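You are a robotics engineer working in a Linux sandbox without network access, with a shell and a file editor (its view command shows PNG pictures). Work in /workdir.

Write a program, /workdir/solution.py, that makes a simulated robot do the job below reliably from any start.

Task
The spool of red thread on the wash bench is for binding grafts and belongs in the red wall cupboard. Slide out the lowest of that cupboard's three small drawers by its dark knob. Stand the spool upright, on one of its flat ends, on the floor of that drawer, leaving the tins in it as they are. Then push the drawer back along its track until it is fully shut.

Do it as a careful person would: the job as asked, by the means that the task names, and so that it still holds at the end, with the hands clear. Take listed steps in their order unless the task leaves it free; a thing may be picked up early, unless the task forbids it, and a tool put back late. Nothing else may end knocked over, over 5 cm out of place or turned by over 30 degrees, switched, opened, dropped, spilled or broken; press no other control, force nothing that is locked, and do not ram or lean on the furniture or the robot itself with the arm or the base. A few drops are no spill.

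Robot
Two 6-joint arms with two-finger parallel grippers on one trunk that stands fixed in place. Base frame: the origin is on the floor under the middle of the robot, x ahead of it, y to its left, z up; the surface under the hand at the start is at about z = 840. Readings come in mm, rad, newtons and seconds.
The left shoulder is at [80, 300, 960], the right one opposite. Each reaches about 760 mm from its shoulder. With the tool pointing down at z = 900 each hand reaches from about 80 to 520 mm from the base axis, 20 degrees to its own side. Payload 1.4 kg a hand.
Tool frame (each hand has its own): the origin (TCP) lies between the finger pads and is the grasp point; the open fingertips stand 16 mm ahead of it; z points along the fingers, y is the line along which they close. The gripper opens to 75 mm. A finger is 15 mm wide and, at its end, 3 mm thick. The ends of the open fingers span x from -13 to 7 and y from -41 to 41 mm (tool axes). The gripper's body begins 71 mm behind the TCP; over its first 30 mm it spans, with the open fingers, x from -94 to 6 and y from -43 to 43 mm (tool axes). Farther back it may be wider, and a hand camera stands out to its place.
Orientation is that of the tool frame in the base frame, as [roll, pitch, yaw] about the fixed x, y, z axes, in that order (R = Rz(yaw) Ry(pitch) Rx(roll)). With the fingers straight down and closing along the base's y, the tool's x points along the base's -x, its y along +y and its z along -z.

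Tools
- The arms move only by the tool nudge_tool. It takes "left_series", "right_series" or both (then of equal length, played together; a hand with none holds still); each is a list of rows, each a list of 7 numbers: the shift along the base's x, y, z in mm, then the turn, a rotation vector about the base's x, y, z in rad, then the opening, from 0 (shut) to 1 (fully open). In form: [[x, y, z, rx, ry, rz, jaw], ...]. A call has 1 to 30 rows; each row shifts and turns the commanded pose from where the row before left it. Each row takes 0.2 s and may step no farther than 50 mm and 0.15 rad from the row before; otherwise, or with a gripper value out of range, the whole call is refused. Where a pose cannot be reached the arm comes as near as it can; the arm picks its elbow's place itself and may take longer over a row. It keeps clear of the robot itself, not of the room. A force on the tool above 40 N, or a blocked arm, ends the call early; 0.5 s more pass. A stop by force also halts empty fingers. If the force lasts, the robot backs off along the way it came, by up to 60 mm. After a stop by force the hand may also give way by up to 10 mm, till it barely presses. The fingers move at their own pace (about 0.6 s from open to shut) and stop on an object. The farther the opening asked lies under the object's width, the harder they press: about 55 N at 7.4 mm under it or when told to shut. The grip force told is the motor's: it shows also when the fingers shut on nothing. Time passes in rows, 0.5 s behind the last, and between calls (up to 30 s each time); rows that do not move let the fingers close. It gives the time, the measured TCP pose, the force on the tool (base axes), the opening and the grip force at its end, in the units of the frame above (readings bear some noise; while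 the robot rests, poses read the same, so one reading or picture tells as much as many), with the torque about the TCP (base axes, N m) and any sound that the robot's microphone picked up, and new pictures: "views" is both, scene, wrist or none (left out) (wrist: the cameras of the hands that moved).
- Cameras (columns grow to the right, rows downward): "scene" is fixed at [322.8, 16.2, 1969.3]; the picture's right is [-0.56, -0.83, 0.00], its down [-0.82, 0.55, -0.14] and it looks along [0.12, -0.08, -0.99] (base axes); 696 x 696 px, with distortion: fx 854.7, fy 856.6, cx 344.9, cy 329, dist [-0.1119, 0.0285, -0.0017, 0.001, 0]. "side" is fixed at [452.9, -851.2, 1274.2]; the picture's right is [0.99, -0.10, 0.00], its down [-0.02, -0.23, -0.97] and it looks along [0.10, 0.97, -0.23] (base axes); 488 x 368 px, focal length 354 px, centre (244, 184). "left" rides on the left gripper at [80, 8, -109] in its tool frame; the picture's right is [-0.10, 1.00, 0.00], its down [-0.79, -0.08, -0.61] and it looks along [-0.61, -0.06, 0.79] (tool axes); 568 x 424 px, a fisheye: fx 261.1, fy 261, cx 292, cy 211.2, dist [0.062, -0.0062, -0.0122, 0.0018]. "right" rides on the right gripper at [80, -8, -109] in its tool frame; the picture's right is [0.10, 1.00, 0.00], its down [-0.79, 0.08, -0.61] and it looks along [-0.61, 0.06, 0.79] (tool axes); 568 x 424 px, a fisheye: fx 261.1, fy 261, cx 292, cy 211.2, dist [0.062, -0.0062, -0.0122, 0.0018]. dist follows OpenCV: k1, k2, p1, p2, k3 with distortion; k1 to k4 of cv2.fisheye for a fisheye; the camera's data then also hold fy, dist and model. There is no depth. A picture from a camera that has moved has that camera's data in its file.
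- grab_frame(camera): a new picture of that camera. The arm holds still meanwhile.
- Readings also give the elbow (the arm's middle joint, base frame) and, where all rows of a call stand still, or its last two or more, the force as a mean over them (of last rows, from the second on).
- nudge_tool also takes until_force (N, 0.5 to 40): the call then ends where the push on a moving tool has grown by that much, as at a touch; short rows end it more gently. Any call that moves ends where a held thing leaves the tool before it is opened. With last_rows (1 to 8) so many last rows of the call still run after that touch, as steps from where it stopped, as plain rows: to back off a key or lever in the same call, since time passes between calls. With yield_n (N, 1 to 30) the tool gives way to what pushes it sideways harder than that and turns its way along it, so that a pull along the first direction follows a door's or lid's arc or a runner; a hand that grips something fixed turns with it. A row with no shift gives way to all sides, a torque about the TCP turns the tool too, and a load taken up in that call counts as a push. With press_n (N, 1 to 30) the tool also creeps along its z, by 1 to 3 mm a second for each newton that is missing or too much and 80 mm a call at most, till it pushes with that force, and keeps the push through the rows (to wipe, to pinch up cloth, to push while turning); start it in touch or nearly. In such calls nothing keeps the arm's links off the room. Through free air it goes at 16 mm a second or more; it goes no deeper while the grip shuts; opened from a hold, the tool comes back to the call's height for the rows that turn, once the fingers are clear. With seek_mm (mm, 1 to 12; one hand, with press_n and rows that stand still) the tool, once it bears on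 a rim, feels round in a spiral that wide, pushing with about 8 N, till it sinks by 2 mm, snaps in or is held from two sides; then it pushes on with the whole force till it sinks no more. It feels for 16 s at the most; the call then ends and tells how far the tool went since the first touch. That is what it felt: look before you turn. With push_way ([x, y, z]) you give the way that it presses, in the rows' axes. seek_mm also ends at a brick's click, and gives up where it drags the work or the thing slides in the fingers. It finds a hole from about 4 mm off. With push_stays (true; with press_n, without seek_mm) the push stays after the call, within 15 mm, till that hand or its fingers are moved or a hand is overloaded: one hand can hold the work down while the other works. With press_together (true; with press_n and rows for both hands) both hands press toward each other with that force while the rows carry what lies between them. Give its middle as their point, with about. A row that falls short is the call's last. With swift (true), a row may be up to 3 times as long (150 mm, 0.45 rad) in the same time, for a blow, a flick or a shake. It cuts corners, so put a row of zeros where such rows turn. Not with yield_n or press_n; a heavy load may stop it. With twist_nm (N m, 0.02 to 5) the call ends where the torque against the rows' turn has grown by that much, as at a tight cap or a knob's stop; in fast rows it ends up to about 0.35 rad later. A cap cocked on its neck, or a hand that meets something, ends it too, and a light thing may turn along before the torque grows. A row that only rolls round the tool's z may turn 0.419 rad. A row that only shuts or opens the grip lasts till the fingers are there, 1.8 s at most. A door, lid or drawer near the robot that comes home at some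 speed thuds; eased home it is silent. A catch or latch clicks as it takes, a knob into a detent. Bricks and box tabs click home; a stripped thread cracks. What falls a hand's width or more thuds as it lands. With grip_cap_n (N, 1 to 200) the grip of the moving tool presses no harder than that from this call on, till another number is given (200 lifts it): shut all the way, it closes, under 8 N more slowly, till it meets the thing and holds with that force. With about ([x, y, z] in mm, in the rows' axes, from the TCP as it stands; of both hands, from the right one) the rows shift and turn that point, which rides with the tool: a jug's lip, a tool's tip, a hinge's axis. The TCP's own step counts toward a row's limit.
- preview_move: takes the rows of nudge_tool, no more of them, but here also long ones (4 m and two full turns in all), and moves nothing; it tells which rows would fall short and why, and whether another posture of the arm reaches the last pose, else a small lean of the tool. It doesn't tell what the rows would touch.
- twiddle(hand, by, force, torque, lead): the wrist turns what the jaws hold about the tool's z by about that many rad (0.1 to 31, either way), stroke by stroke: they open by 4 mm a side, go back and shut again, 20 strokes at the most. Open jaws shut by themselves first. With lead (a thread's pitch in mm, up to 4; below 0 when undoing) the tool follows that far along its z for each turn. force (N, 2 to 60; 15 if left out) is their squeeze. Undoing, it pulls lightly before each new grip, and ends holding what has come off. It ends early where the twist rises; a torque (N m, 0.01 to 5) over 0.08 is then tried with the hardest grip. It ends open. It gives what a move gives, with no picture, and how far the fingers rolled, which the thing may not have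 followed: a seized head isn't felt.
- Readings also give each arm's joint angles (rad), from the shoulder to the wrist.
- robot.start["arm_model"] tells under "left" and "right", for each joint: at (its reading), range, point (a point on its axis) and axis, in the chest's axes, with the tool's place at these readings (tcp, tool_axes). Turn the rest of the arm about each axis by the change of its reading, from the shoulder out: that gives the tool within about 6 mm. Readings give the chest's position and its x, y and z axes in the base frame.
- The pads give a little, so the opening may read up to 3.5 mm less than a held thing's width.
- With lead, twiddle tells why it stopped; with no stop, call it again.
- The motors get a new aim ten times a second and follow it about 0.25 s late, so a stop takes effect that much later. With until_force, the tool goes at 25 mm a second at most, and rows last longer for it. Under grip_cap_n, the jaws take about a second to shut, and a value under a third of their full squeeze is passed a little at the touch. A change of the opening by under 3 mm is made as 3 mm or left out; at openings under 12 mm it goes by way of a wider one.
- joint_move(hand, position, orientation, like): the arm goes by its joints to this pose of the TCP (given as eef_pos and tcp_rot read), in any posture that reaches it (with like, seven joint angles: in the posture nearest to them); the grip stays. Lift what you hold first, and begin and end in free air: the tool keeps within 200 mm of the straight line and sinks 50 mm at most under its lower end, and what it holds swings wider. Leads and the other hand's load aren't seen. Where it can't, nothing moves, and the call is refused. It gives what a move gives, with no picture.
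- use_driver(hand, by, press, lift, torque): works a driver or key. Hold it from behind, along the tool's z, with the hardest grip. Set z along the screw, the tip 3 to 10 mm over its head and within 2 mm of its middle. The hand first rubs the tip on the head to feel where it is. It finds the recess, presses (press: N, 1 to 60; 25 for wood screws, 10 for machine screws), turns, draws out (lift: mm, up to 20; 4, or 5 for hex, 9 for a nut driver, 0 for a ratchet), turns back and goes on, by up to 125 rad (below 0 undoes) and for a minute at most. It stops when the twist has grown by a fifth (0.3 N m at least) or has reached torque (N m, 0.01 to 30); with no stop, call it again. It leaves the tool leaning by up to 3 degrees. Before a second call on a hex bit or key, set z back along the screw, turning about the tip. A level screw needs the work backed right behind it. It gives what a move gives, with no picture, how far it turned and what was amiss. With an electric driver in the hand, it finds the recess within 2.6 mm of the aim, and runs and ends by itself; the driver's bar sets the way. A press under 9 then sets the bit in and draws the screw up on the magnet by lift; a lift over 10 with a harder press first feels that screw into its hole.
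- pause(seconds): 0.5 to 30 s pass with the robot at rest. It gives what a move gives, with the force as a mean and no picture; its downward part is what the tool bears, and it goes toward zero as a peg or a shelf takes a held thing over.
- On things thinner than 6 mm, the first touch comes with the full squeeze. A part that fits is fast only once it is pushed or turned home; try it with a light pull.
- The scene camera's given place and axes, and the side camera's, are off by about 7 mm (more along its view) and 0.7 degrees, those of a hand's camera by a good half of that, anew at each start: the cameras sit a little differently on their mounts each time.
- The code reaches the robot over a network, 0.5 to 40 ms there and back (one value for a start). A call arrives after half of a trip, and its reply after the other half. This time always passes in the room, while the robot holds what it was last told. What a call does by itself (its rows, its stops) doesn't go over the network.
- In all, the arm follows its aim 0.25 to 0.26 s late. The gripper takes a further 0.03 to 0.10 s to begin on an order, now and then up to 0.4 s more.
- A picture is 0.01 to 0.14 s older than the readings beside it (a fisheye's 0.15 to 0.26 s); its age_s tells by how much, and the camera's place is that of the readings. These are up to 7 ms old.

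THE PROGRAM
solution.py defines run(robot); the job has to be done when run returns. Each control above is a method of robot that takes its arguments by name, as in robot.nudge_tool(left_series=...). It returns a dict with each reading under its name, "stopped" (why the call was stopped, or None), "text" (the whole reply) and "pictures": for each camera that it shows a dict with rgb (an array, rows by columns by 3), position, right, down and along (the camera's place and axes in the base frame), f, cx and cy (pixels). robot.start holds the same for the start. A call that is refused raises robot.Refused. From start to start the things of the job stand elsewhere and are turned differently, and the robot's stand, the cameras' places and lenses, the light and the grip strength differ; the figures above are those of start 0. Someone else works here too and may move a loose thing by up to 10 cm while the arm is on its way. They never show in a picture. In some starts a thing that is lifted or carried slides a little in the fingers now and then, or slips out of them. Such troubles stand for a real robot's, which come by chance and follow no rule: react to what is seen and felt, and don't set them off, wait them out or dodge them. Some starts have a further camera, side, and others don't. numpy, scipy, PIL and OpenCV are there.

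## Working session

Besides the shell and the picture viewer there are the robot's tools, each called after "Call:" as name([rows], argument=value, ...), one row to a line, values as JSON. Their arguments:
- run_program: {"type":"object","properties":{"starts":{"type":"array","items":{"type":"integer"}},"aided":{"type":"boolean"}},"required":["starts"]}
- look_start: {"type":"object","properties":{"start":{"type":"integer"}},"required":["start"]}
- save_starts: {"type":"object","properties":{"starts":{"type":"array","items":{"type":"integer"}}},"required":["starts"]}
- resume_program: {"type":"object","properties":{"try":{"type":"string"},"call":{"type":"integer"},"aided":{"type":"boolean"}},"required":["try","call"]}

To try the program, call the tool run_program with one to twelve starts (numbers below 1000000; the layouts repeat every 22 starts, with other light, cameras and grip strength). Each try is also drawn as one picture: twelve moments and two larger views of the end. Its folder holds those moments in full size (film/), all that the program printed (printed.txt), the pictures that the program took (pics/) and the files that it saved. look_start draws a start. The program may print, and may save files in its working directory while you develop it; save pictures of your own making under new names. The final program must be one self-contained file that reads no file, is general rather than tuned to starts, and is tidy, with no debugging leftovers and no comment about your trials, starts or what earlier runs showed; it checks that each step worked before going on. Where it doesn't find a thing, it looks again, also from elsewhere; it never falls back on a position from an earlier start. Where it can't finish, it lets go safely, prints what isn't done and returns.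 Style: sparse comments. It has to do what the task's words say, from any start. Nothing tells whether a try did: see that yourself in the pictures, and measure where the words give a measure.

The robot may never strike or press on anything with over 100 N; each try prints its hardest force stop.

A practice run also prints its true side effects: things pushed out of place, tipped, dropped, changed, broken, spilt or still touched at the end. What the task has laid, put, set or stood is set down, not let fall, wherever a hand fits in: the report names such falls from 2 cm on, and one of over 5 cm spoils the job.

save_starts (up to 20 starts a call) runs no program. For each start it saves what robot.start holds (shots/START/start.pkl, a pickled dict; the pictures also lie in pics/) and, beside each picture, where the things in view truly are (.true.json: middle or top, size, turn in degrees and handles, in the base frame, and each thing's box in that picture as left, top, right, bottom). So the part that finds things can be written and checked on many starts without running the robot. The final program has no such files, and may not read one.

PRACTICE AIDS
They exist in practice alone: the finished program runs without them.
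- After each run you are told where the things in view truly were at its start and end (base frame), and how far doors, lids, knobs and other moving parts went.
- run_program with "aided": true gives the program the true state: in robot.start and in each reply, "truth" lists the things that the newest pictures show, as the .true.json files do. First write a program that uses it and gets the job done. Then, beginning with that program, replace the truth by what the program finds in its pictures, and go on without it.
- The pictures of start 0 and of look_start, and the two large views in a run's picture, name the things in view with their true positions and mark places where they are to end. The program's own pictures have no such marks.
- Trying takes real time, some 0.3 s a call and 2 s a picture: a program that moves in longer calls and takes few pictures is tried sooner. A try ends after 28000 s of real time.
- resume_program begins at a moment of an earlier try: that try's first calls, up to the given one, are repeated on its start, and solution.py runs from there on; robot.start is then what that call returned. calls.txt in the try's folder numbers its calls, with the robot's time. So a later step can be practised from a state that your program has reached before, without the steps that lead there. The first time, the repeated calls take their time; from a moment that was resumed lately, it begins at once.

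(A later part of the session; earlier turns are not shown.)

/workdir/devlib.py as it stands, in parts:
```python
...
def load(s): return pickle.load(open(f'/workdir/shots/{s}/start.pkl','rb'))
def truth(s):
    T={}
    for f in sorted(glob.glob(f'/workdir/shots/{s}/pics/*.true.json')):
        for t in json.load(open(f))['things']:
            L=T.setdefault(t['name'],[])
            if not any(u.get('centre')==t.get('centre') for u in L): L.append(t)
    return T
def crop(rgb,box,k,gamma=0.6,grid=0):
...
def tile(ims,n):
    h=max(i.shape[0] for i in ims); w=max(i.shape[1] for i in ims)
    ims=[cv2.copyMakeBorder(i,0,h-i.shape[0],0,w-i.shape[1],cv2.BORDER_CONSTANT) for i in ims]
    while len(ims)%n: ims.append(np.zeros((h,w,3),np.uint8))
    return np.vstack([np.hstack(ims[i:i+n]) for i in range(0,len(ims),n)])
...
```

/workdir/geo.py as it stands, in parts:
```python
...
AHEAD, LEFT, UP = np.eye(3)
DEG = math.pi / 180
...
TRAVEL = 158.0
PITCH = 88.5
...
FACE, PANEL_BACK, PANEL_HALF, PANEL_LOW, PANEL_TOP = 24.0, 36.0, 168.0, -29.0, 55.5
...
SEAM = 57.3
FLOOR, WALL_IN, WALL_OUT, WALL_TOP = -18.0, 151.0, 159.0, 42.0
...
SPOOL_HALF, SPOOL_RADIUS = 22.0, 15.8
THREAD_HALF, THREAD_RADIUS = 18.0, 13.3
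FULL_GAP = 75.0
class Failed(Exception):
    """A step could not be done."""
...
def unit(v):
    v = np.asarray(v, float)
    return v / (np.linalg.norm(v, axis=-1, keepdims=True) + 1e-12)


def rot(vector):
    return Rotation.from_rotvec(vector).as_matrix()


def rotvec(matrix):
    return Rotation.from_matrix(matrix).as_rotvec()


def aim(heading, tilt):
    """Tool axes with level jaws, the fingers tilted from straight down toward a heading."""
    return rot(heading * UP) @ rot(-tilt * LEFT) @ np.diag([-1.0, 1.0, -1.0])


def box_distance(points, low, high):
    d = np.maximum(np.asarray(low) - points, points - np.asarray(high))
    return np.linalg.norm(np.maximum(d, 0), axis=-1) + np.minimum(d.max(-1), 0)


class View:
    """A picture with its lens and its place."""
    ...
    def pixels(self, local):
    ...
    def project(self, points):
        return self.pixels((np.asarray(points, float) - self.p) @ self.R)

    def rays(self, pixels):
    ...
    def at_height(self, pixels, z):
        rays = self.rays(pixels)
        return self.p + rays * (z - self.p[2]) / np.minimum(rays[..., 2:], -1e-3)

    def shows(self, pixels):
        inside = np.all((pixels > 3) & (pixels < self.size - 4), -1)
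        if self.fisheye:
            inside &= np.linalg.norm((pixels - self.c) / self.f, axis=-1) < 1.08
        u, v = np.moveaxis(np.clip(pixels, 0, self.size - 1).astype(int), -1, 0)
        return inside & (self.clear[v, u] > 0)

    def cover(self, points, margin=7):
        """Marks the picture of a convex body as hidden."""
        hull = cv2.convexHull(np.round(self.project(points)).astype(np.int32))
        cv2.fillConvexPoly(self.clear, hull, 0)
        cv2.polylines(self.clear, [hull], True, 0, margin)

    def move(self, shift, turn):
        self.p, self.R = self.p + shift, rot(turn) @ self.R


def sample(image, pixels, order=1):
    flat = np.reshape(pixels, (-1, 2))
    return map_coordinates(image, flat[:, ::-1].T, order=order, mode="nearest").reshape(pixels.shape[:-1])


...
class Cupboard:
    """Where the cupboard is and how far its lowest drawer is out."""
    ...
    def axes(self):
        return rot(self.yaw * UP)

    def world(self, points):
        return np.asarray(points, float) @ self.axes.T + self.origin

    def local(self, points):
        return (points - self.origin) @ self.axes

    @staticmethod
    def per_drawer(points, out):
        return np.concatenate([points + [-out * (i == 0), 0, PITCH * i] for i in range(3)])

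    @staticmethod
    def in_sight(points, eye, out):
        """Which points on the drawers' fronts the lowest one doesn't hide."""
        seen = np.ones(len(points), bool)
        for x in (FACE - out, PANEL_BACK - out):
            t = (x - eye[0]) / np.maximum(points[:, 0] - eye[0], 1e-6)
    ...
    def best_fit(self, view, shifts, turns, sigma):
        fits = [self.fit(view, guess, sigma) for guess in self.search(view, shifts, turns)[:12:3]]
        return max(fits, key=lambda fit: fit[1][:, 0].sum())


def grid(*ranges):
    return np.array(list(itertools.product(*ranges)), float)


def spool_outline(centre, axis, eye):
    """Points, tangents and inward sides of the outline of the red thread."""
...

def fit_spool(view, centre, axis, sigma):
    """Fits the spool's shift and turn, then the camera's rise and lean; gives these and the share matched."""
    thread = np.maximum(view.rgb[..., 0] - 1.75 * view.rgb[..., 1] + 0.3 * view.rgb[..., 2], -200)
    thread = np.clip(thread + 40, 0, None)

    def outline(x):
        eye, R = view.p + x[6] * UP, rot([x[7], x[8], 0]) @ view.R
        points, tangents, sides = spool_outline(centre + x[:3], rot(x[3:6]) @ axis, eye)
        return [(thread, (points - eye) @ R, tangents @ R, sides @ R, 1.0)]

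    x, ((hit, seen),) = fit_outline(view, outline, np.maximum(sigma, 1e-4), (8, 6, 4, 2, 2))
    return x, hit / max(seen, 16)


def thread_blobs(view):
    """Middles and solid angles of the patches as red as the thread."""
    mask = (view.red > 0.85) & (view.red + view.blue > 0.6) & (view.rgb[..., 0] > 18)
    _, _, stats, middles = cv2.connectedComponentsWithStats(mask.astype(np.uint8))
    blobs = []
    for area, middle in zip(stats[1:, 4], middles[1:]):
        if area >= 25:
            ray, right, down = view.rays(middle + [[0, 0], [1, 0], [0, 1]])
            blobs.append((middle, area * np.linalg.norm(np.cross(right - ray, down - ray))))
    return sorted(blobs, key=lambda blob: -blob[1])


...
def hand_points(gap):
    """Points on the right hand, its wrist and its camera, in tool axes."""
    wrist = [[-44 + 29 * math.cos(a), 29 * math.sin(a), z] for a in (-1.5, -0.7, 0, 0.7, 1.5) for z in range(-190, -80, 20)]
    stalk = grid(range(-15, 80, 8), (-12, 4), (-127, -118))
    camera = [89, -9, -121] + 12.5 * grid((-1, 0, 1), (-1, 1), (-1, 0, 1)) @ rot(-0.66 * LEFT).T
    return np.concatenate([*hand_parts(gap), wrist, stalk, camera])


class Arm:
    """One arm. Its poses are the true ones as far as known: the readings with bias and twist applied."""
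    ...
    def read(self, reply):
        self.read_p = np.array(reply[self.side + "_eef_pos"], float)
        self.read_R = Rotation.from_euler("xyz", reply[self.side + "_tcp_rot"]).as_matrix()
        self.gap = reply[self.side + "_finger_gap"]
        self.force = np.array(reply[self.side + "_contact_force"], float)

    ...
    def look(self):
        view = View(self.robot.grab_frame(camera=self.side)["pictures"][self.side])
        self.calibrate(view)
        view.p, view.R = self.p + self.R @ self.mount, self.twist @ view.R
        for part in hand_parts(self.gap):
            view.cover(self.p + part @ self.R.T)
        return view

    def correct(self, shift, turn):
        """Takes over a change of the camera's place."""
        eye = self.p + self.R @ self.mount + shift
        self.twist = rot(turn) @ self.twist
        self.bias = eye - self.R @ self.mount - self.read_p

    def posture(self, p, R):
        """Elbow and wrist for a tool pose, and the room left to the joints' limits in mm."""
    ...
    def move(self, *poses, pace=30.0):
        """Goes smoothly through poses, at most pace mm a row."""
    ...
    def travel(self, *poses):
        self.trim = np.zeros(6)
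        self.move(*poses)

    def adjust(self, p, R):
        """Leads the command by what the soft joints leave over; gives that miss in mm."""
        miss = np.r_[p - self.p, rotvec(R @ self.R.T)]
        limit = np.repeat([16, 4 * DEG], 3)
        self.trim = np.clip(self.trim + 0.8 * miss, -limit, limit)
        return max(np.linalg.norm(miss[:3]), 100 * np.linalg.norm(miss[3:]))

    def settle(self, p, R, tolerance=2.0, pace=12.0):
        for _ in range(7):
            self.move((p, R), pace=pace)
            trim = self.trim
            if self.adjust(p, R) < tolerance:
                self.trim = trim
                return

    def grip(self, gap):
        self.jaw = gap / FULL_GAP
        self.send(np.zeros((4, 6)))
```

View /workdir/tmp/a.png

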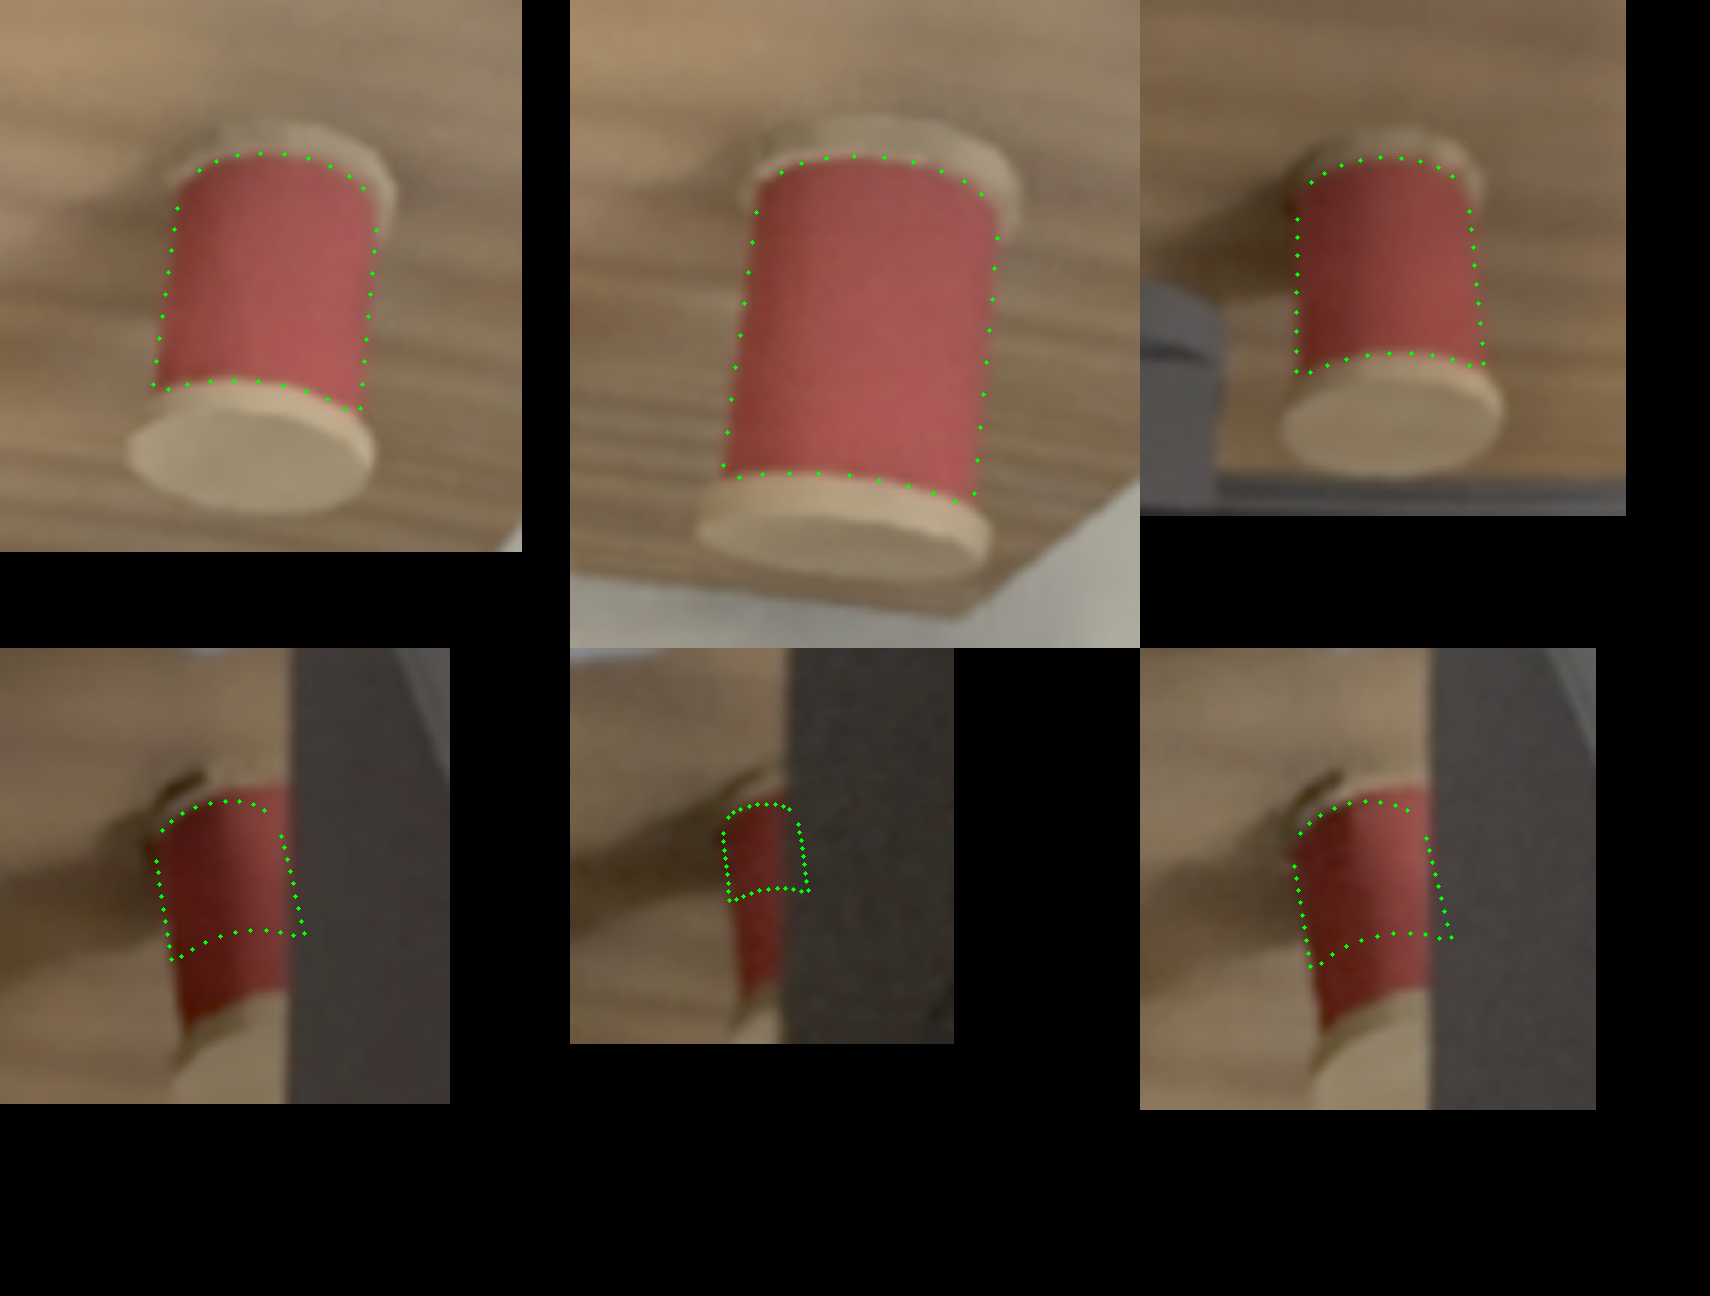

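```bash
cd /workdir && python3 -c "
from devlib import *
print(load(0)['arm_model']['right']['range'])" && python3 - <<'EOF'
s=open('src/20_vision.py').read()
a=s.index("def fit_spool"); b=s.index("def thread_blobs")
s=s[:a]+'''def fit_spool(view, centre, axis, spread, lean):
    """The spool's centre and axis, given first guesses and their spreads, and the share of outline matched."""
    thread = np.clip(view.rgb @ np.float32([1, -1.75, 0.3]) + 40, 0, None)

    def outline(x):
        points, tangents, sides = spool_outline(centre + x[:3], rot(x[3:]) @ axis, view.p)
        return [(thread, (points - view.p) @ view.R, tangents @ view.R, sides @ view.R, 1.0)]

    x, ((hit, seen),) = fit_outline(view, outline, [*spread, lean, lean, lean], (10, 8, 6, 4, 2, 2))
    return centre + x[:3], rot(x[3:]) @ axis, hit / max(seen, 24)


def spool_points(centre, axis):
    across = unit(np.cross(axis, [0.02, 1, 0.01]))
    angles = np.arange(12)[:, None] * math.pi / 6
    rim = SPOOL_RADIUS * (np.cos(angles) * across + np.sin(angles) * np.cross(axis, across))
    return centre + np.concatenate([rim - SPOOL_HALF * axis, rim + SPOOL_HALF * axis])


'''+s[b:]
s=s.replace('''    @staticmethod
    def per_drawer(''','''    def clearance(self, points):
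        """How far points are from the cupboard and its open drawer."""
        points, out = self.local(points), self.out
        points[..., 1] = np.abs(points[..., 1])
        boxes = [((FACE - out, -1, PANEL_LOW), (PANEL_BACK - out, PANEL_HALF, PANEL_TOP)),
                 ((FACE - out, WALL_IN, PANEL_LOW), (FACE, WALL_OUT, WALL_TOP)),
                 ((FACE, -1, SEAM), (250, 180, 700)), ((FACE, WALL_IN, -50), (250, 180, 700)),
                 ((-out, -11, -11), (FACE - out, 11, 11)), ((0, -11, PITCH - 11), (FACE, 11, 2 * PITCH + 11))]
        return np.min([box_distance(points, *box) for box in boxes], 0)

    @staticmethod
    def per_drawer(''')
open('src/20_vision.py','w').write(s)
EOF
cat > src/40_job.py <<'EOF'


class Job:
    def __init__(self, robot):
        self.robot = robot
        self.left, self.right = Arm(robot, "left"), Arm(robot, "right")
        self.bench = self.right.p[2] - START_HEIGHT
        self.cupboard = Cupboard([620, 0, self.bench + KNOB_HEIGHT])
        self.held = None

    def pose(self, local, tilt, heading=0.0):
        return self.cupboard.world(local), aim(self.cupboard.yaw + heading, tilt)

    def overhead(self, spread=24):
        """A scene picture placed by the cupboard, and the change of place that this took."""
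        view = View(self.robot.grab_frame(camera="scene")["pictures"]["scene"])
        steps = np.arange(-spread, spread + 1, 3)
        x, found = self.cupboard.best_fit(view, grid(steps, steps, (-15, 0, 15)), [np.zeros(3)],
                                          [spread, spread, 12, 0.008, 0.008, 0.008, 0.01 + 0.02 * self.cupboard.out])
        view.move(x[:3], x[3:6])
        return (view, x) if found[0, 0] > 25 else (None, None)

    def register(self, arm, view, spread=4.0, lean=1.2 * DEG, play=0.01):
        """Corrects an arm and the drawer's travel by a picture of the cupboard; tells whether it was seen."""
        steps = np.linspace(-4, 4, 2 * int(spread ** 0.5 * 3) + 1) * spread
        shifts = grid((-spread, 0, spread), steps, steps) @ self.cupboard.axes.T
        turns = [k * lean * view.R[:, 2] for k in (-1, 0, 1)]
        x, found = self.cupboard.best_fit(view, shifts, turns, [spread] * 3 + [lean] * 3 + [play])
        hit, seen = found.sum(0)
        if found[0, 0] < 15 or hit < 0.55 * seen:
            return False
        arm.correct(x[:3], x[3:6])
        self.cupboard.out += x[6]
        return True

    def find_cupboard(self):
        self.left.travel((self.left.p + [-20, 0, 90], self.left.R), LEFT_PARK)
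        self.right.travel((self.right.p + [0, 0, 90], self.right.R), SURVEYS[0])
        view, x = self.overhead(120)
        if view is not None:
            self.cupboard.origin[:2] -= x[:2]
        for aside, spread in ((0, 15), (50, 30), (-40, 40)):
            self.left.travel(self.pose([-170, aside, 0], LEVEL))
            if self.register(self.left, self.left.look(), spread, 4 * DEG):
                self.cupboard.origin -= self.left.bias
                self.left.bias = np.zeros(3)
                return
        raise Failed("the red cupboard was not found")

    def face_knob(self, play):
        """Brings the left hand before the knob and measures from there."""
        for aside, back in ((0, 55), (25, 75), (-15, 90)):
            self.left.settle(*self.pose([-self.cupboard.out - back, aside, 0], LEVEL), tolerance=5, pace=25)
            if self.register(self.left, self.left.look(), 7, 2 * DEG, play):
                return
        raise Failed("the lowest knob was not seen")

    def take_knob(self, play):
        left = self.left
        for _ in range(3):
            left.jaw = 0.75
            self.face_knob(play)
            left.settle(*self.pose([-self.cupboard.out - 22, 0, 0], LEVEL))
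            self.register(left, left.look())
            left.settle(*self.pose([-self.cupboard.out + 3, 0, 0], LEVEL), pace=8)
            left.grip(0)
            if 17 < left.gap < 25:
                return
            left.grip(0.75 * FULL_GAP)
        raise Failed("the knob could not be gripped")

    def slide_drawer(self, goal, play):
        """Leads the drawer by its knob to an end of its track, then lets go and measures where it is."""
        left, cupboard = self.left, self.cupboard
        self.take_knob(play)
        way = math.copysign(1, cupboard.out - goal) * cupboard.axes[:, 0]
        start, aim_p, aim_R = left.p, left.p, left.R
        left.trim = np.r_[left.command[0] - left.read_p, rotvec(left.command[1] @ left.read_R.T)]
        length, ordered, stalls = abs(goal - cupboard.out), 0.0, 0
        while stalls < 3 and ordered < length + 60:
            before = (left.p - start) @ way
            ordered += max(length - before - 12, 4)
            try:
                left.move((aim_p + ordered * way, aim_R), pace=9 if length - before > 20 else 3)
            except Stopped:
                break
            done = (left.p - start) @ way
            stalls = stalls + 1 if done - before < 1.5 and done > length - 8 else 0
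        done = (left.p - start) @ way
        cupboard.out = float(np.clip(cupboard.out - done * (way @ cupboard.axes[:, 0]), 0, TRAVEL))
        left.travel((left.p, left.R))
        left.grip(0.75 * FULL_GAP)
        self.face_knob(6)

    def open_drawer(self):
        for attempt in range(3):
            self.slide_drawer(TRAVEL, 6 if attempt else 0.01)
            if self.cupboard.out > TRAVEL - 6:
                self.left.travel(LEFT_PARK)
                return
        raise Failed("the drawer did not come out")

    def shut_drawer(self):
        for _ in range(3):
            self.slide_drawer(0, 4)
            if self.cupboard.out < 2:
                self.left.travel(LEFT_PARK)
                return
        raise Failed("the drawer is not fully shut")

    def spot_spool(self, view):
        """The centre of the spool where it stands on the bench, if the picture shows it."""
        arm = self.right
        for middle, size in thread_blobs(view)[:4]:
            centre = view.at_height(middle, self.bench + SPOOL_HALF)
            distance = np.linalg.norm(centre - view.p)
            if not (distance < 800 and 0.3 < size * distance ** 2 / (4 * THREAD_HALF * THREAD_RADIUS) < 2.2):
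                continue
            centre += THREAD_RADIUS * 0.8 * view.rays(middle) * [1, 1, 0]
            rise = 4 + 0.04 * np.linalg.norm(centre - arm.p)
            centre, axis, share = fit_spool(view, centre, UP, (40, 40, rise), 2.5 * DEG)
            if share > 0.75:
                turn = np.cross(axis, UP)
                upright = arm.p + rot(turn) @ (centre - arm.p)
                upright[2] = self.bench + SPOOL_HALF
                shift = upright + rot(turn) @ (view.p - centre) - view.p
                arm.correct(shift, turn)
                view.move(shift, turn)
                return upright
        return None

    def clutter(self, view, centre):
        """Places round the spool that are taken by something low and pale, or can't be seen."""
        places = grid(np.arange(-230, 60, 5), np.arange(-220, 221, 5), (0,)) + [*centre[:2], self.bench + CLUTTER_HEIGHT]
        places = places[self.cupboard.local(places)[:, 1] < BENCH_EDGE - 5]
        at = view.project(places)
        seen, tint = view.shows(at), sample(view.blue - view.red, at)
        return places[~seen | (tint > np.median(tint[seen]) + 0.4)]

    def plan_grip(self, centre, clutter, best_tilt):
        """The grip on the spool's top that keeps the hand off the bench and is nearest the wanted tilt."""
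        hand, tree = hand_points(FULL_GAP), cKDTree(np.r_[clutter[:, :2], [[0, 0]]])
        plans = []
        for heading, tilt in grid(np.arange(-70, 61, 5) * DEG, np.arange(36, 76, 2) * DEG):
            R = aim(heading, tilt)
            p = centre + (SPOOL_HALF - BITE) * UP - R @ CROSSING
            elbow, wrist, slack = self.right.posture(p, R)
            if slack < 12:
                continue
            points = p + hand @ R.T
            low = points[points[:, 2] < self.bench + 50]
            height = low[:, 2] - self.bench
            off_bench = np.maximum(height, self.cupboard.local(low)[:, 1] - BENCH_EDGE - 15)
            off_clutter = np.maximum(height - CLUTTER_HEIGHT + 3, tree.query(low[:, :2])[0] - 8)
            links = np.r_[np.linspace(elbow, wrist, 6), [p - R @ [100, 0, 166]]] + [[[0, 0, 0]], [[0, 0, 90]]]
            room = min(off_bench.min(), off_clutter.min(), self.cupboard.clearance(links).min() - 50)
            score = 3 * min(room - 11, 0) - abs(tilt - best_tilt) / DEG - 0.1 * abs(heading) / DEG
            plans.append((score, room, p, R))
        _, room, p, R = max(plans, key=lambda plan: plan[0], default=(0, -1, None, None))
        if room < 4:
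            raise Failed("there is no room to grip the spool")
        return p - centre, R

    def find_spool(self):
        for pose in SURVEYS:
            self.right.travel(pose)
            view = self.right.look()
            centre = self.spot_spool(view)
            if centre is not None:
                return centre, self.clutter(view, centre)
        raise Failed("the spool was not found")

    def check_hold(self, view):
        """Measures where the spool sits in the hand; tells whether it is there."""
        arm, (centre, axis) = self.right, self.held
        if arm.gap < 20:
            return False
        centre, axis, share = fit_spool(view, arm.p + arm.R @ centre, arm.R @ axis, (5, 5, 5), 6 * DEG)
        if share > 0.6:
            self.held = (centre - arm.p) @ arm.R, axis @ arm.R
        view.cover(spool_points(arm.p + arm.R @ self.held[0], arm.R @ self.held[1]))
        return True

    def pick_spool(self):
        """Tells whether the spool is in the hand and lifted."""
        arm = self.right
        arm.jaw = 1.0
        centre, clutter = self.find_spool()
        offset, R = self.plan_grip(centre, clutter, self.plan_landing(None)[1])
        back = -unit(R[:, 2] * [1, 1, 0])
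        arm.travel((centre + offset + 40 * back + 85 * UP, R))
        for rise, tolerance in ((30, 3), (0, 2), (0, 2), (0, 2)):
            seen = self.spot_spool(arm.look())
            if seen is None or np.linalg.norm(seen - centre) > 30:
                arm.move((arm.p + 60 * UP, R))
                return False
            centre = seen
            if np.linalg.norm(centre + offset - arm.p) < 2.5:
                break
            arm.settle(centre + offset + rise * (UP + 0.5 * back), R, tolerance)
        self.held = (centre - arm.p) @ arm.R, UP @ arm.R
        arm.grip(0)
        if not 24 < arm.gap < 35:
            self.held = None
            arm.grip(FULL_GAP)
            arm.move((arm.p + 80 * UP, R))
            return False
        arm.move((arm.p + 70 * UP, R), pace=15)
        return self.check_hold(arm.look())

    def room_at(self, p, R, held):
        points = np.r_[hand_points(RELEASE_GAP), spool_points(*held)] @ R.T
        return self.cupboard.clearance(p[..., None, :] + points).min(-1)

    def plan_landing(self, held):
        """The place and tilt of the hand with the spool on the drawer's floor.

        The camera hangs below the hand, so the drawer's front has to pass between it and the gripper's body.
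        """
        plans = []
        for tilt in np.arange(54, 82) * DEG:
            R = aim(self.cupboard.yaw, tilt)
            centre, axis = held or (CROSSING - (SPOOL_HALF - BITE) * R[2], R[2])
            foot = (spool_points(centre, axis) @ R[2]).min()
            places = self.cupboard.world(grid(np.arange(-70, -6), (self.lane,), (FLOOR - foot,)))
            for p, room in zip(places, self.room_at(places, R, (centre, axis))):
                if room > 0:
                    slack = self.right.posture(p, R)[2]
                    lean = math.acos(min(axis @ R[2], 1)) / DEG
                    plans.append((min(room, 12) + 2 * min(slack - 7, 0) - 0.15 * lean, p, tilt))
        if not plans:
            raise Failed("there is no room for the hand in the drawer")
        return max(plans, key=lambda plan: plan[0])[1:]

    def plan_descent(self):
        """Poses from above the drawer down to the landing, each as free and within reach as it can be."""
        p, tilt = self.plan_landing(self.held)
        poses = [(p, aim(self.cupboard.yaw, tilt))]
        for _ in range(9):
            steps = []
            for turn in np.array([-2, 0, 2, 4]) * DEG:
                R = aim(self.cupboard.yaw, tilt + turn)
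                shifts = np.arange(-10, 7, 2)
                places = p + 10 * UP + shifts[:, None] * self.cupboard.axes[:, 0]
                for place, shift, room in zip(places, shifts, self.room_at(places, R, self.held)):
                    slack = self.right.posture(place, R)[2]
                    steps.append((min(room, 20) + 2 * min(slack - 7, 0) - 0.1 * abs(shift + 2) - 0.4 * abs(turn) / DEG,
                                  place, tilt + turn))
            _, p, tilt = max(steps, key=lambda step: step[0])
            poses.insert(0, (p, aim(self.cupboard.yaw, tilt)))
        return poses

    def choose_lane(self):
        self.lane = -95.0

    def place_spool(self):
        """Tells whether the spool was set down in the drawer."""
        arm, cupboard = self.right, self.cupboard
        top, R = self.plan_descent()[0]
        height = cupboard.local(top)[2]
        beside = cupboard.world([-150, -280, height + 15])
        arm.travel((np.r_[beside[:2], arm.p[2] + 40], R), (beside, R), (cupboard.world([-130, self.lane, height + 15]), R))
        for back, spread, lean in ((130, 12, 3 * DEG), (90, 4, 1.2 * DEG)):
            arm.settle(cupboard.world([-back, self.lane, height + 10]), R, 5)
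            view = arm.look()
            if not self.check_hold(view):
                return False
            if not self.register(arm, view, spread, lean, 3):
                raise Failed("the open drawer was not seen")
        poses = self.plan_descent()
        arm.settle(*poses[0])
        view = arm.look()
        self.check_hold(view)
        self.register(arm, view, 2.5, 0.7 * DEG, 1)
        poses = self.plan_descent()
        for pose in poses[1:-1:2] + poses[-2:-1]:
            arm.settle(*pose, tolerance=2.5, pace=8)
        p, R = poses[-1]
        stalls = 0
        for depth in np.arange(-6, 16, 2):
            before = arm.p[2]
            arm.move((p - depth * UP, R), pace=3)
            stalls = stalls + 1 if before - arm.p[2] < 0.7 and arm.p[2] < p[2] + 6 else 0
            if stalls == 2:
                break
        arm.move((arm.p + UP, R), pace=3)
        arm.grip(RELEASE_GAP)
        self.held = None
        for pose in poses[-2::-2]:
            arm.move(pose, pace=8)
            arm.adjust(*pose)
        arm.travel((cupboard.world([-130, self.lane, height + 10]), poses[0][1]), (beside, poses[0][1]), SURVEYS[0])
        return True

    def run(self):
        self.find_cupboard()
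        self.open_drawer()
        self.choose_lane()
        for _ in range(6):
            if self.pick_spool() and self.place_spool():
                break
        else:
            raise Failed("the spool is not in the drawer")
        self.overhead()
        self.shut_drawer()


def run(robot):
    try:
        Job(robot).run()
        print("Done: the spool stands in the lowest drawer, and the drawer is shut.")
    except Failed as reason:
        print("Not done:", reason)
EOF
cat >> src/10_base.py <<'EOF'
START_HEIGHT = 44.5
KNOB_HEIGHT = 317.0
BENCH_EDGE = -200.0
CLUTTER_HEIGHT = 18.0
BITE = 13.0
CROSSING = np.array([7.0, 0.0, 4.0])
RELEASE_GAP = 48.0
LEVEL = 90 * DEG
LEFT_PARK = np.array([390.0, 200.0, 1090.0]), aim(-0.4, 1.3)
SURVEYS = [(np.array([410.0, -330.0, 1030.0]), aim(0, 38 * DEG)),
           (np.array([400.0, -330.0, 1000.0]), aim(0, 10 * DEG)),
           (np.array([420.0, -400.0, 1000.0]), aim(0.3, 35 * DEG))]
EOF
cat > src/90_dev.py <<'EOF'


# ---- development harness
import pickle as _pk, time as _time
np.set_printoptions(precision=1, suppress=True, linewidth=200)
_LOG, _FITS, _T = [], [], [0.0]
_OUT = open("dev.txt", "w") if __name__ != "solution_check" else None
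def _say(*a):
    print("%.0f" % _T[0], *a, file=_OUT, flush=True)
class _Proxy:
    def __init__(s, r): s.r = r; s.start = r.start; s.Refused = r.Refused; _LOG.append(("start", {}, r.start))
    def __getattr__(s, name):
        def f(**k):
            o = getattr(s.r, name)(**k); _LOG.append((name, k, o)); _T[0] = o.get("time_s", _T[0])
            if name == "nudge_tool":
                side = "left" if "left_series" in k else "right"
                extra = o["text"].split("\n")
                known = ("time_s", "left_", "right_", "chest", "truth")
                extra = [l for l in extra if not l.startswith(known)]
                _say("  #%d" % (len(_LOG) - 1), side[0], len(k[side + "_series"]), "p", o[side + "_eef_pos"], "F", o[side + "_contact_force"], "gap", o[side + "_finger_gap"], o["stopped"] or "", [e[:200] for e in extra if e.strip() not in ("done","")])
            else:
                sp = [(t["centre"], t.get("tilt")) for t in o.get("truth", []) if t["name"] == "thread spool"]
                dr = [t["now"] for t in o.get("truth", []) if t["name"] == "grafting drawer" and "now" in t]
                _say("  #%d" % (len(_LOG) - 1), name, k, sp, dr)
            return o
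        return f
def _fmt(v):
    if isinstance(v, np.ndarray):
        if v.shape == (3, 3): return "R(h%.1f t%.1f)" % (math.degrees(math.atan2(-v[0, 1], v[1, 1])), math.degrees(math.acos(-v[2, 2])))
        return str(v) if v.size < 8 else str(v.shape)
    if isinstance(v, (tuple, list)): return "(" + ", ".join(_fmt(u) for u in v) + ")"
    if isinstance(v, float): return "%.2f" % v
    return str(v) if isinstance(v, (bool, int, str, type(None), np.bool_)) else ""
def _wrap(owner, name, after=None):
    f = getattr(owner, name) if not isinstance(owner, dict) else owner[name]
    def g(*a, **k):
        r = f(*a, **k); _say(name, "->", _fmt(r), after(a, r) if after else ""); return r
    if isinstance(owner, dict): owner[name] = g
    else: setattr(owner, name, g)
def _arm(a): return "%s bias %s twist %s mount %s" % (a.side, a.bias, np.degrees(rotvec(a.twist)), a.mount - a.given_mount)
_fo = fit_outline
def fit_outline(view, outline, sigma, reaches, guess=None):
    r = _fo(view, outline, sigma, reaches, guess)
    if len(sigma) > 3: _FITS.append((len(_LOG) - 1, len(sigma), r[1], [(view.pixels(g[1]), view.shows(view.pixels(g[1])) * g[4]) for g in outline(r[0])]))
    return r
_wrap(Cupboard, "best_fit", lambda a, r: "turn %s" % np.degrees(r[0][3:6]))
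_wrap(Job, "register", lambda a, r: _arm(a[1]) + " out %.1f origin %s" % (a[0].cupboard.out, a[0].cupboard.origin))
_wrap(Job, "spot_spool", lambda a, r: _arm(a[0].right))
_wrap(globals(), "fit_spool", lambda a, r: "lean %s" % np.degrees(r[1][:2]))
_wrap(Job, "check_hold", lambda a, r: "%s axis tilt %.1f roll %.1f" % (a[0].held[0], math.degrees(math.atan2(-a[0].held[1][0], -a[0].held[1][2])), math.degrees(a[0].held[1][1])) if a[0].held else "")
_wrap(Job, "plan_grip")
_wrap(Job, "plan_descent", lambda a, r: "\n   " + " ".join("%s r%.0f s%.0f" % (a[0].cupboard.local(p).round(), a[0].room_at(p, R, a[0].held), a[0].right.posture(p, R)[2]) for p, R in r[::3]))
_wrap(Arm, "settle", lambda a, r: "miss %s %s trim %s" % (a[0].p - a[1], np.degrees(rotvec(a[0].R @ a[2].T)), a[0].trim[:3]))
_run = run
def run(robot):
    try:
        _run(_Proxy(robot))
    finally:
        _pk.dump((_LOG, _FITS), open("log.pkl", "wb"))
EOF
cat > build.sh <<'EOF'
#!/bin/bash
cd /workdir
cat src/10_base.py src/20_vision.py src/30_arm.py src/40_job.py > solution.py
cp solution.py geo.py
[ "$1" = dev ] && cat src/90_dev.py >> solution.py
cd tmp && python3 -c "import sys; sys.path.insert(0,'..'); import solution"
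EOF
./build.sh dev; cat > t_plan.py <<'EOF'
from geo import *
from devlib import *
import time
np.set_printoptions(precision=0, suppress=True, linewidth=200)
class Rb: pass
for s in range(22):
    r=Rb(); r.start=load(s); T=truth(s); j=Job(r); j.lane=-95
    j.cupboard.origin=np.array(T['grafting drawer'][0]['handles'][0])-[5.5,0,0]; j.cupboard.out=157
    c=np.array(T['thread spool'][0]['centre'])
    cl=np.concatenate([np.array(t['centre'])+grid(range(-20,21,5),range(-15,16,5),(9,))@rot(t['yaw']*DEG*UP).T for t in T['soap tablet']])
    t=time.time(); bt=j.plan_landing(None)[1]; off,R=j.plan_grip(c,cl,bt)
    j.held=(-off@R,R[2]); P=j.plan_descent()
    f=lambda v:"h%.0f t%.0f"%(math.degrees(math.atan2(-v[0, 1], v[1, 1])), math.degrees(math.acos(-v[2, 2])))
    print(s,round(bt/DEG),f(R),'slack %.0f'%j.right.posture(c+off,R)[2],'|'," ".join("%s %s r%.0f s%.0f" % (j.cupboard.local(p)[::2].round(),f(R)[3:], j.room_at(p, R, j.held), j.right.posture(p, R)[2]) for p, R in P[::3]),round(time.time()-t,1))
EOF
python3 t_plan.py
```

```text
[[-2.58309, 3.01942], [-1.53589, 2.05949], [0.0, 0.0], [0.03491, 3.05433], [-1.53589, 1.53589], [0.03491, 3.10669], [-2.05949, 2.05949]]
0 59 h-25 t58 slack 105 | [-76. 111.]  t71 r41 s7 [-62.  81.]  t67 r39 s9 [-48.  51.]  t63 r23 s9 [-36.  21.]  t59 r9 s9 0.8
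1 65 h-10 t58 slack 108 | [-58. 113.]  t78 r45 s11 [-52.  83.]  t72 r40 s7 [-40.  53.]  t68 r22 s7 [-32.  23.]  t64 r8 s9 0.8
2 65 h20 t58 slack 111 | [-58. 113.]  t78 r45 s11 [-52.  83.]  t72 r40 s7 [-40.  53.]  t68 r22 s7 [-32.  23.]  t64 r8 s9 0.8
3 65 h45 t58 slack 91 | [-58. 113.]  t78 r45 s11 [-52.  83.]  t72 r40 s7 [-40.  53.]  t68 r22 s7 [-32.  23.]  t64 r8 s9 0.8
4 65 h15 t58 slack 83 | [-58. 113.]  t78 r45 s12 [-52.  83.]  t72 r40 s7 [-40.  53.]  t68 r22 s7 [-32.  23.]  t64 r8 s9 0.9
5 65 h-35 t58 slack 82 | [-58. 113.]  t78 r45 s12 [-52.  83.]  t72 r40 s7 [-40.  53.]  t68 r22 s7 [-32.  23.]  t64 r8 s9 0.8
6 65 h-20 t58 slack 61 | [-58. 113.]  t78 r45 s11 [-52.  83.]  t72 r40 s7 [-40.  53.]  t68 r22 s7 [-32.  23.]  t64 r8 s9 0.8
7 65 h-0 t58 slack 86 | [-58. 113.]  t78 r45 s11 [-52.  83.]  t72 r40 s7 [-40.  53.]  t68 r22 s7 [-32.  23.]  t64 r8 s9 0.7
8 65 h30 t58 slack 23 | [-58. 113.]  t78 r45 s11 [-52.  83.]  t72 r40 s7 [-40.  53.]  t68 r22 s7 [-32.  23.]  t64 r8 s9 0.7
9 65 h-0 t58 slack 131 | [-58. 113.]  t78 r45 s11 [-52.  83.]  t72 r40 s7 [-40.  53.]  t68 r22 s7 [-32.  23.]  t64 r8 s9 0.8
10 69 h-0 t58 slack 130 | [-59. 113.]  t80 r44 s10 [-47.  83.]  t76 r36 s10 [-33.  53.]  t72 r19 s7 [-31.  23.]  t68 r8 s11 0.8
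11 69 h-0 t58 slack 122 | [-61. 113.]  t79 r47 s7 [-49.  83.]  t75 r38 s7 [-29.  53.]  t73 r18 s9 [-31.  23.]  t67 r8 s7 0.8
12 65 h-0 t54 slack 138 | [-68. 113.]  t76 r53 s7 [-56.  83.]  t72 r40 s9 [-42.  53.]  t68 r22 s8 [-32.  23.]  t64 r8 s8 0.7Traceback (most recent call last):
  File "/workdir/t_plan.py", line 11, in <module>
    t=time.time(); bt=j.plan_landing(None)[1]; off,R=j.plan_grip(c,cl,bt)
                                                     ~~~~~~~~~~~^^^^^^^^^
  File "/workdir/geo.py", line 671, in plan_grip
    raise Failed("there is no room to grip the spool")
geo.Failed: there is no room to grip the spool
```

```bash
cd /workdir && python3 - <<'EOF'
s=open('src/40_job.py').read()
old=s[s.index("        for heading, tilt in grid(np.arange(-70"):s.index("            points = p + hand @ R.T")]
new='''        for heading, tilt, shy in grid(np.arange(-60, 61, 4) * DEG, np.arange(36, 76, 2) * DEG, (0, 4, 8)):
            R = aim(heading, tilt)
            p = centre + (SPOOL_HALF - BITE + 0.6 * shy) * UP - R @ (CROSSING + shy * UP)
            elbow, wrist, slack = self.right.posture(p, R)
            if slack < 0:
                continue
'''
s=s.replace(old,new)
s=s.replace("score = 3 * min(room - 11, 0) - abs(tilt - best_tilt) / DEG - 0.1 * abs(heading) / DEG",
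"score = 4 * min(room - 11, 0) + 3 * min(slack - 10, 0) - 2 * shy - (abs(tilt - best_tilt) + 0.1 * abs(heading)) / DEG")
open('src/40_job.py','w').write(s)
s=open('t_plan.py').read()
s=s.replace("range(22)","range(12,22)").replace("f(R),'slack","f(R),off.round(),'slack")
open('t_plan.py','w').write(s)
EOF
./build.sh dev; python3 t_plan.py
```

```text
12 65 h-12 t58 [ 0. -0. 17.] slack 115 | [-58. 113.]  t78 r45 s12 [-52.  83.]  t72 r40 s7 [-40.  53.]  t68 r22 s7 [-32.  23.]  t64 r8 s9 1.3Traceback (most recent call last):
  File "/workdir/t_plan.py", line 11, in <module>
    t=time.time(); bt=j.plan_landing(None)[1]; off,R=j.plan_grip(c,cl,bt)
                                                     ~~~~~~~~~~~^^^^^^^^^
  File "/workdir/geo.py", line 671, in plan_grip
    raise Failed("there is no room to grip the spool")
geo.Failed: there is no room to grip the spool
```

```bash
cd /workdir && cat > t_13.py <<'EOF'
from geo import *
from devlib import *
np.set_printoptions(precision=0, suppress=True, linewidth=200)
class Rb: pass
s=13
r=Rb(); r.start=load(s); T=truth(s); j=Job(r); j.lane=-95; self=j
print(T['soap tablet'])
j.cupboard.origin=np.array(T['grafting drawer'][0]['handles'][0])-[5.5,0,0]; j.cupboard.out=157
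centre=np.array(T['thread spool'][0]['centre'])
cl=np.concatenate([np.array(t['centre'])+grid(range(-20,21,5),range(-15,16,5),(9,))@rot(t['yaw']*DEG*UP).T for t in T['soap tablet']])
hand, tree = hand_points(FULL_GAP), cKDTree(cl[:,:2])
for heading in (8,0,-8,-12,-16,-20):
  for tilt in (58,60,62,64,66):
    shy=8
    R = aim(heading*DEG, tilt*DEG)
    p = centre + (SPOOL_HALF - BITE + 0.6 * shy) * UP - R @ (CROSSING + shy * UP)
    elbow, wrist, slack = self.right.posture(p, R)
    points = p + hand @ R.T
    low = points[points[:, 2] < self.bench + 50]
    height = low[:, 2] - self.bench
    off_bench = np.maximum(height, self.cupboard.local(low)[:, 1] - BENCH_EDGE - 15)
    off_clutter = np.maximum(height - CLUTTER_HEIGHT + 3, tree.query(low[:, :2])[0] - 8)
    links = np.r_[np.linspace(elbow, wrist, 6), [p - R @ [100, 0, 166]]] + [[[0, 0, 0]], [[0, 0, 90]]]
    print(heading,tilt,np.array([slack,off_bench.min(),off_clutter.min(),self.cupboard.clearance(links).min() - 50]))
EOF
python3 t_13.py; python3 -c "
from devlib import *
cv2.imwrite('tmp/a.png',tile([crop(load(s)['pictures']['scene']['rgb'],(300,0,696,330),2,.8) for s in (13,19)],2))"
```

```text
[{'name': 'soap tablet', 'centre': [545.0, -300.0, 849.0], 'size': [40.0, 30.0, 18.0], 'yaw': -90.0, 'tilt': 0, 'foot_top_z': [840.0, 858.0], 'box': [-14, 264, 6, 285]}, {'name': 'soap tablet', 'centre': [545.0, -355.0, 849.0], 'size': [40.0, 30.0, 18.0], 'yaw': -78.0, 'tilt': 0, 'foot_top_z': [840.0, 858.0], 'box': [-16, 264, -8, 282]}, {'name': 'soap tablet', 'centre': [615.0, -300.0, 849.0], 'size': [40.0, 30.0, 18.0], 'yaw': -66.0, 'tilt': 0, 'foot_top_z': [840.0, 858.0], 'box': [8, 285, 26, 305]}, {'name': 'soap tablet', 'centre': [615.0, -355.0, 849.0], 'size': [40.0, 30.0, 18.0], 'yaw': -54.0, 'tilt': 0, 'foot_top_z':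 [840.0, 858.0], 'box': [-1, 283, 14, 302]}]
8 58 [-5. 23.  8. 32.]
8 60 [ 2. 17.  2. 33.]
8 62 [ 9. 11. -4. 34.]
8 64 [15.  6. -7. 35.]
8 66 [21. -0. -6. 36.]
0 58 [-4. 23.  8. 19.]
0 60 [ 3. 17.  2. 19.]
0 62 [10. 11. -4. 19.]
0 64 [16.  6. -7. 19.]
0 66 [22. -0. -7. 19.]
-8 58 [-7. 23.  8.  6.]
-8 60 [ 0. 17.  2.  5.]
-8 62 [ 7. 11. -4.  4.]
-8 64 [14.  6. -6.  3.]
-8 66 [20. -0. -6.  2.]
-12 58 [-9. 23.  8. -1.]
-12 60 [-2. 17.  4. -2.]
-12 62 [ 4. 11.  0. -3.]
-12 64 [11.  6.  1. -5.]
-12 66 [17. -0.  0. -6.]
-16 58 [-13.  23.  11.  -7.]
-16 60 [-6. 17. 11. -9.]
-16 62 [  1.  11.  11. -10.]
-16 64 [  7.   6.  11. -12.]
-16 66 [ 13.  -0.  11. -14.]
-20 58 [-17.  23.  22. -14.]
-20 60 [-10.  17.  22. -15.]
-20 62 [ -4.  11.  22. -18.]
-20 64 [  2.   6.  22. -20.]
-20 66 [  9.  -0.  22. -22.]
```

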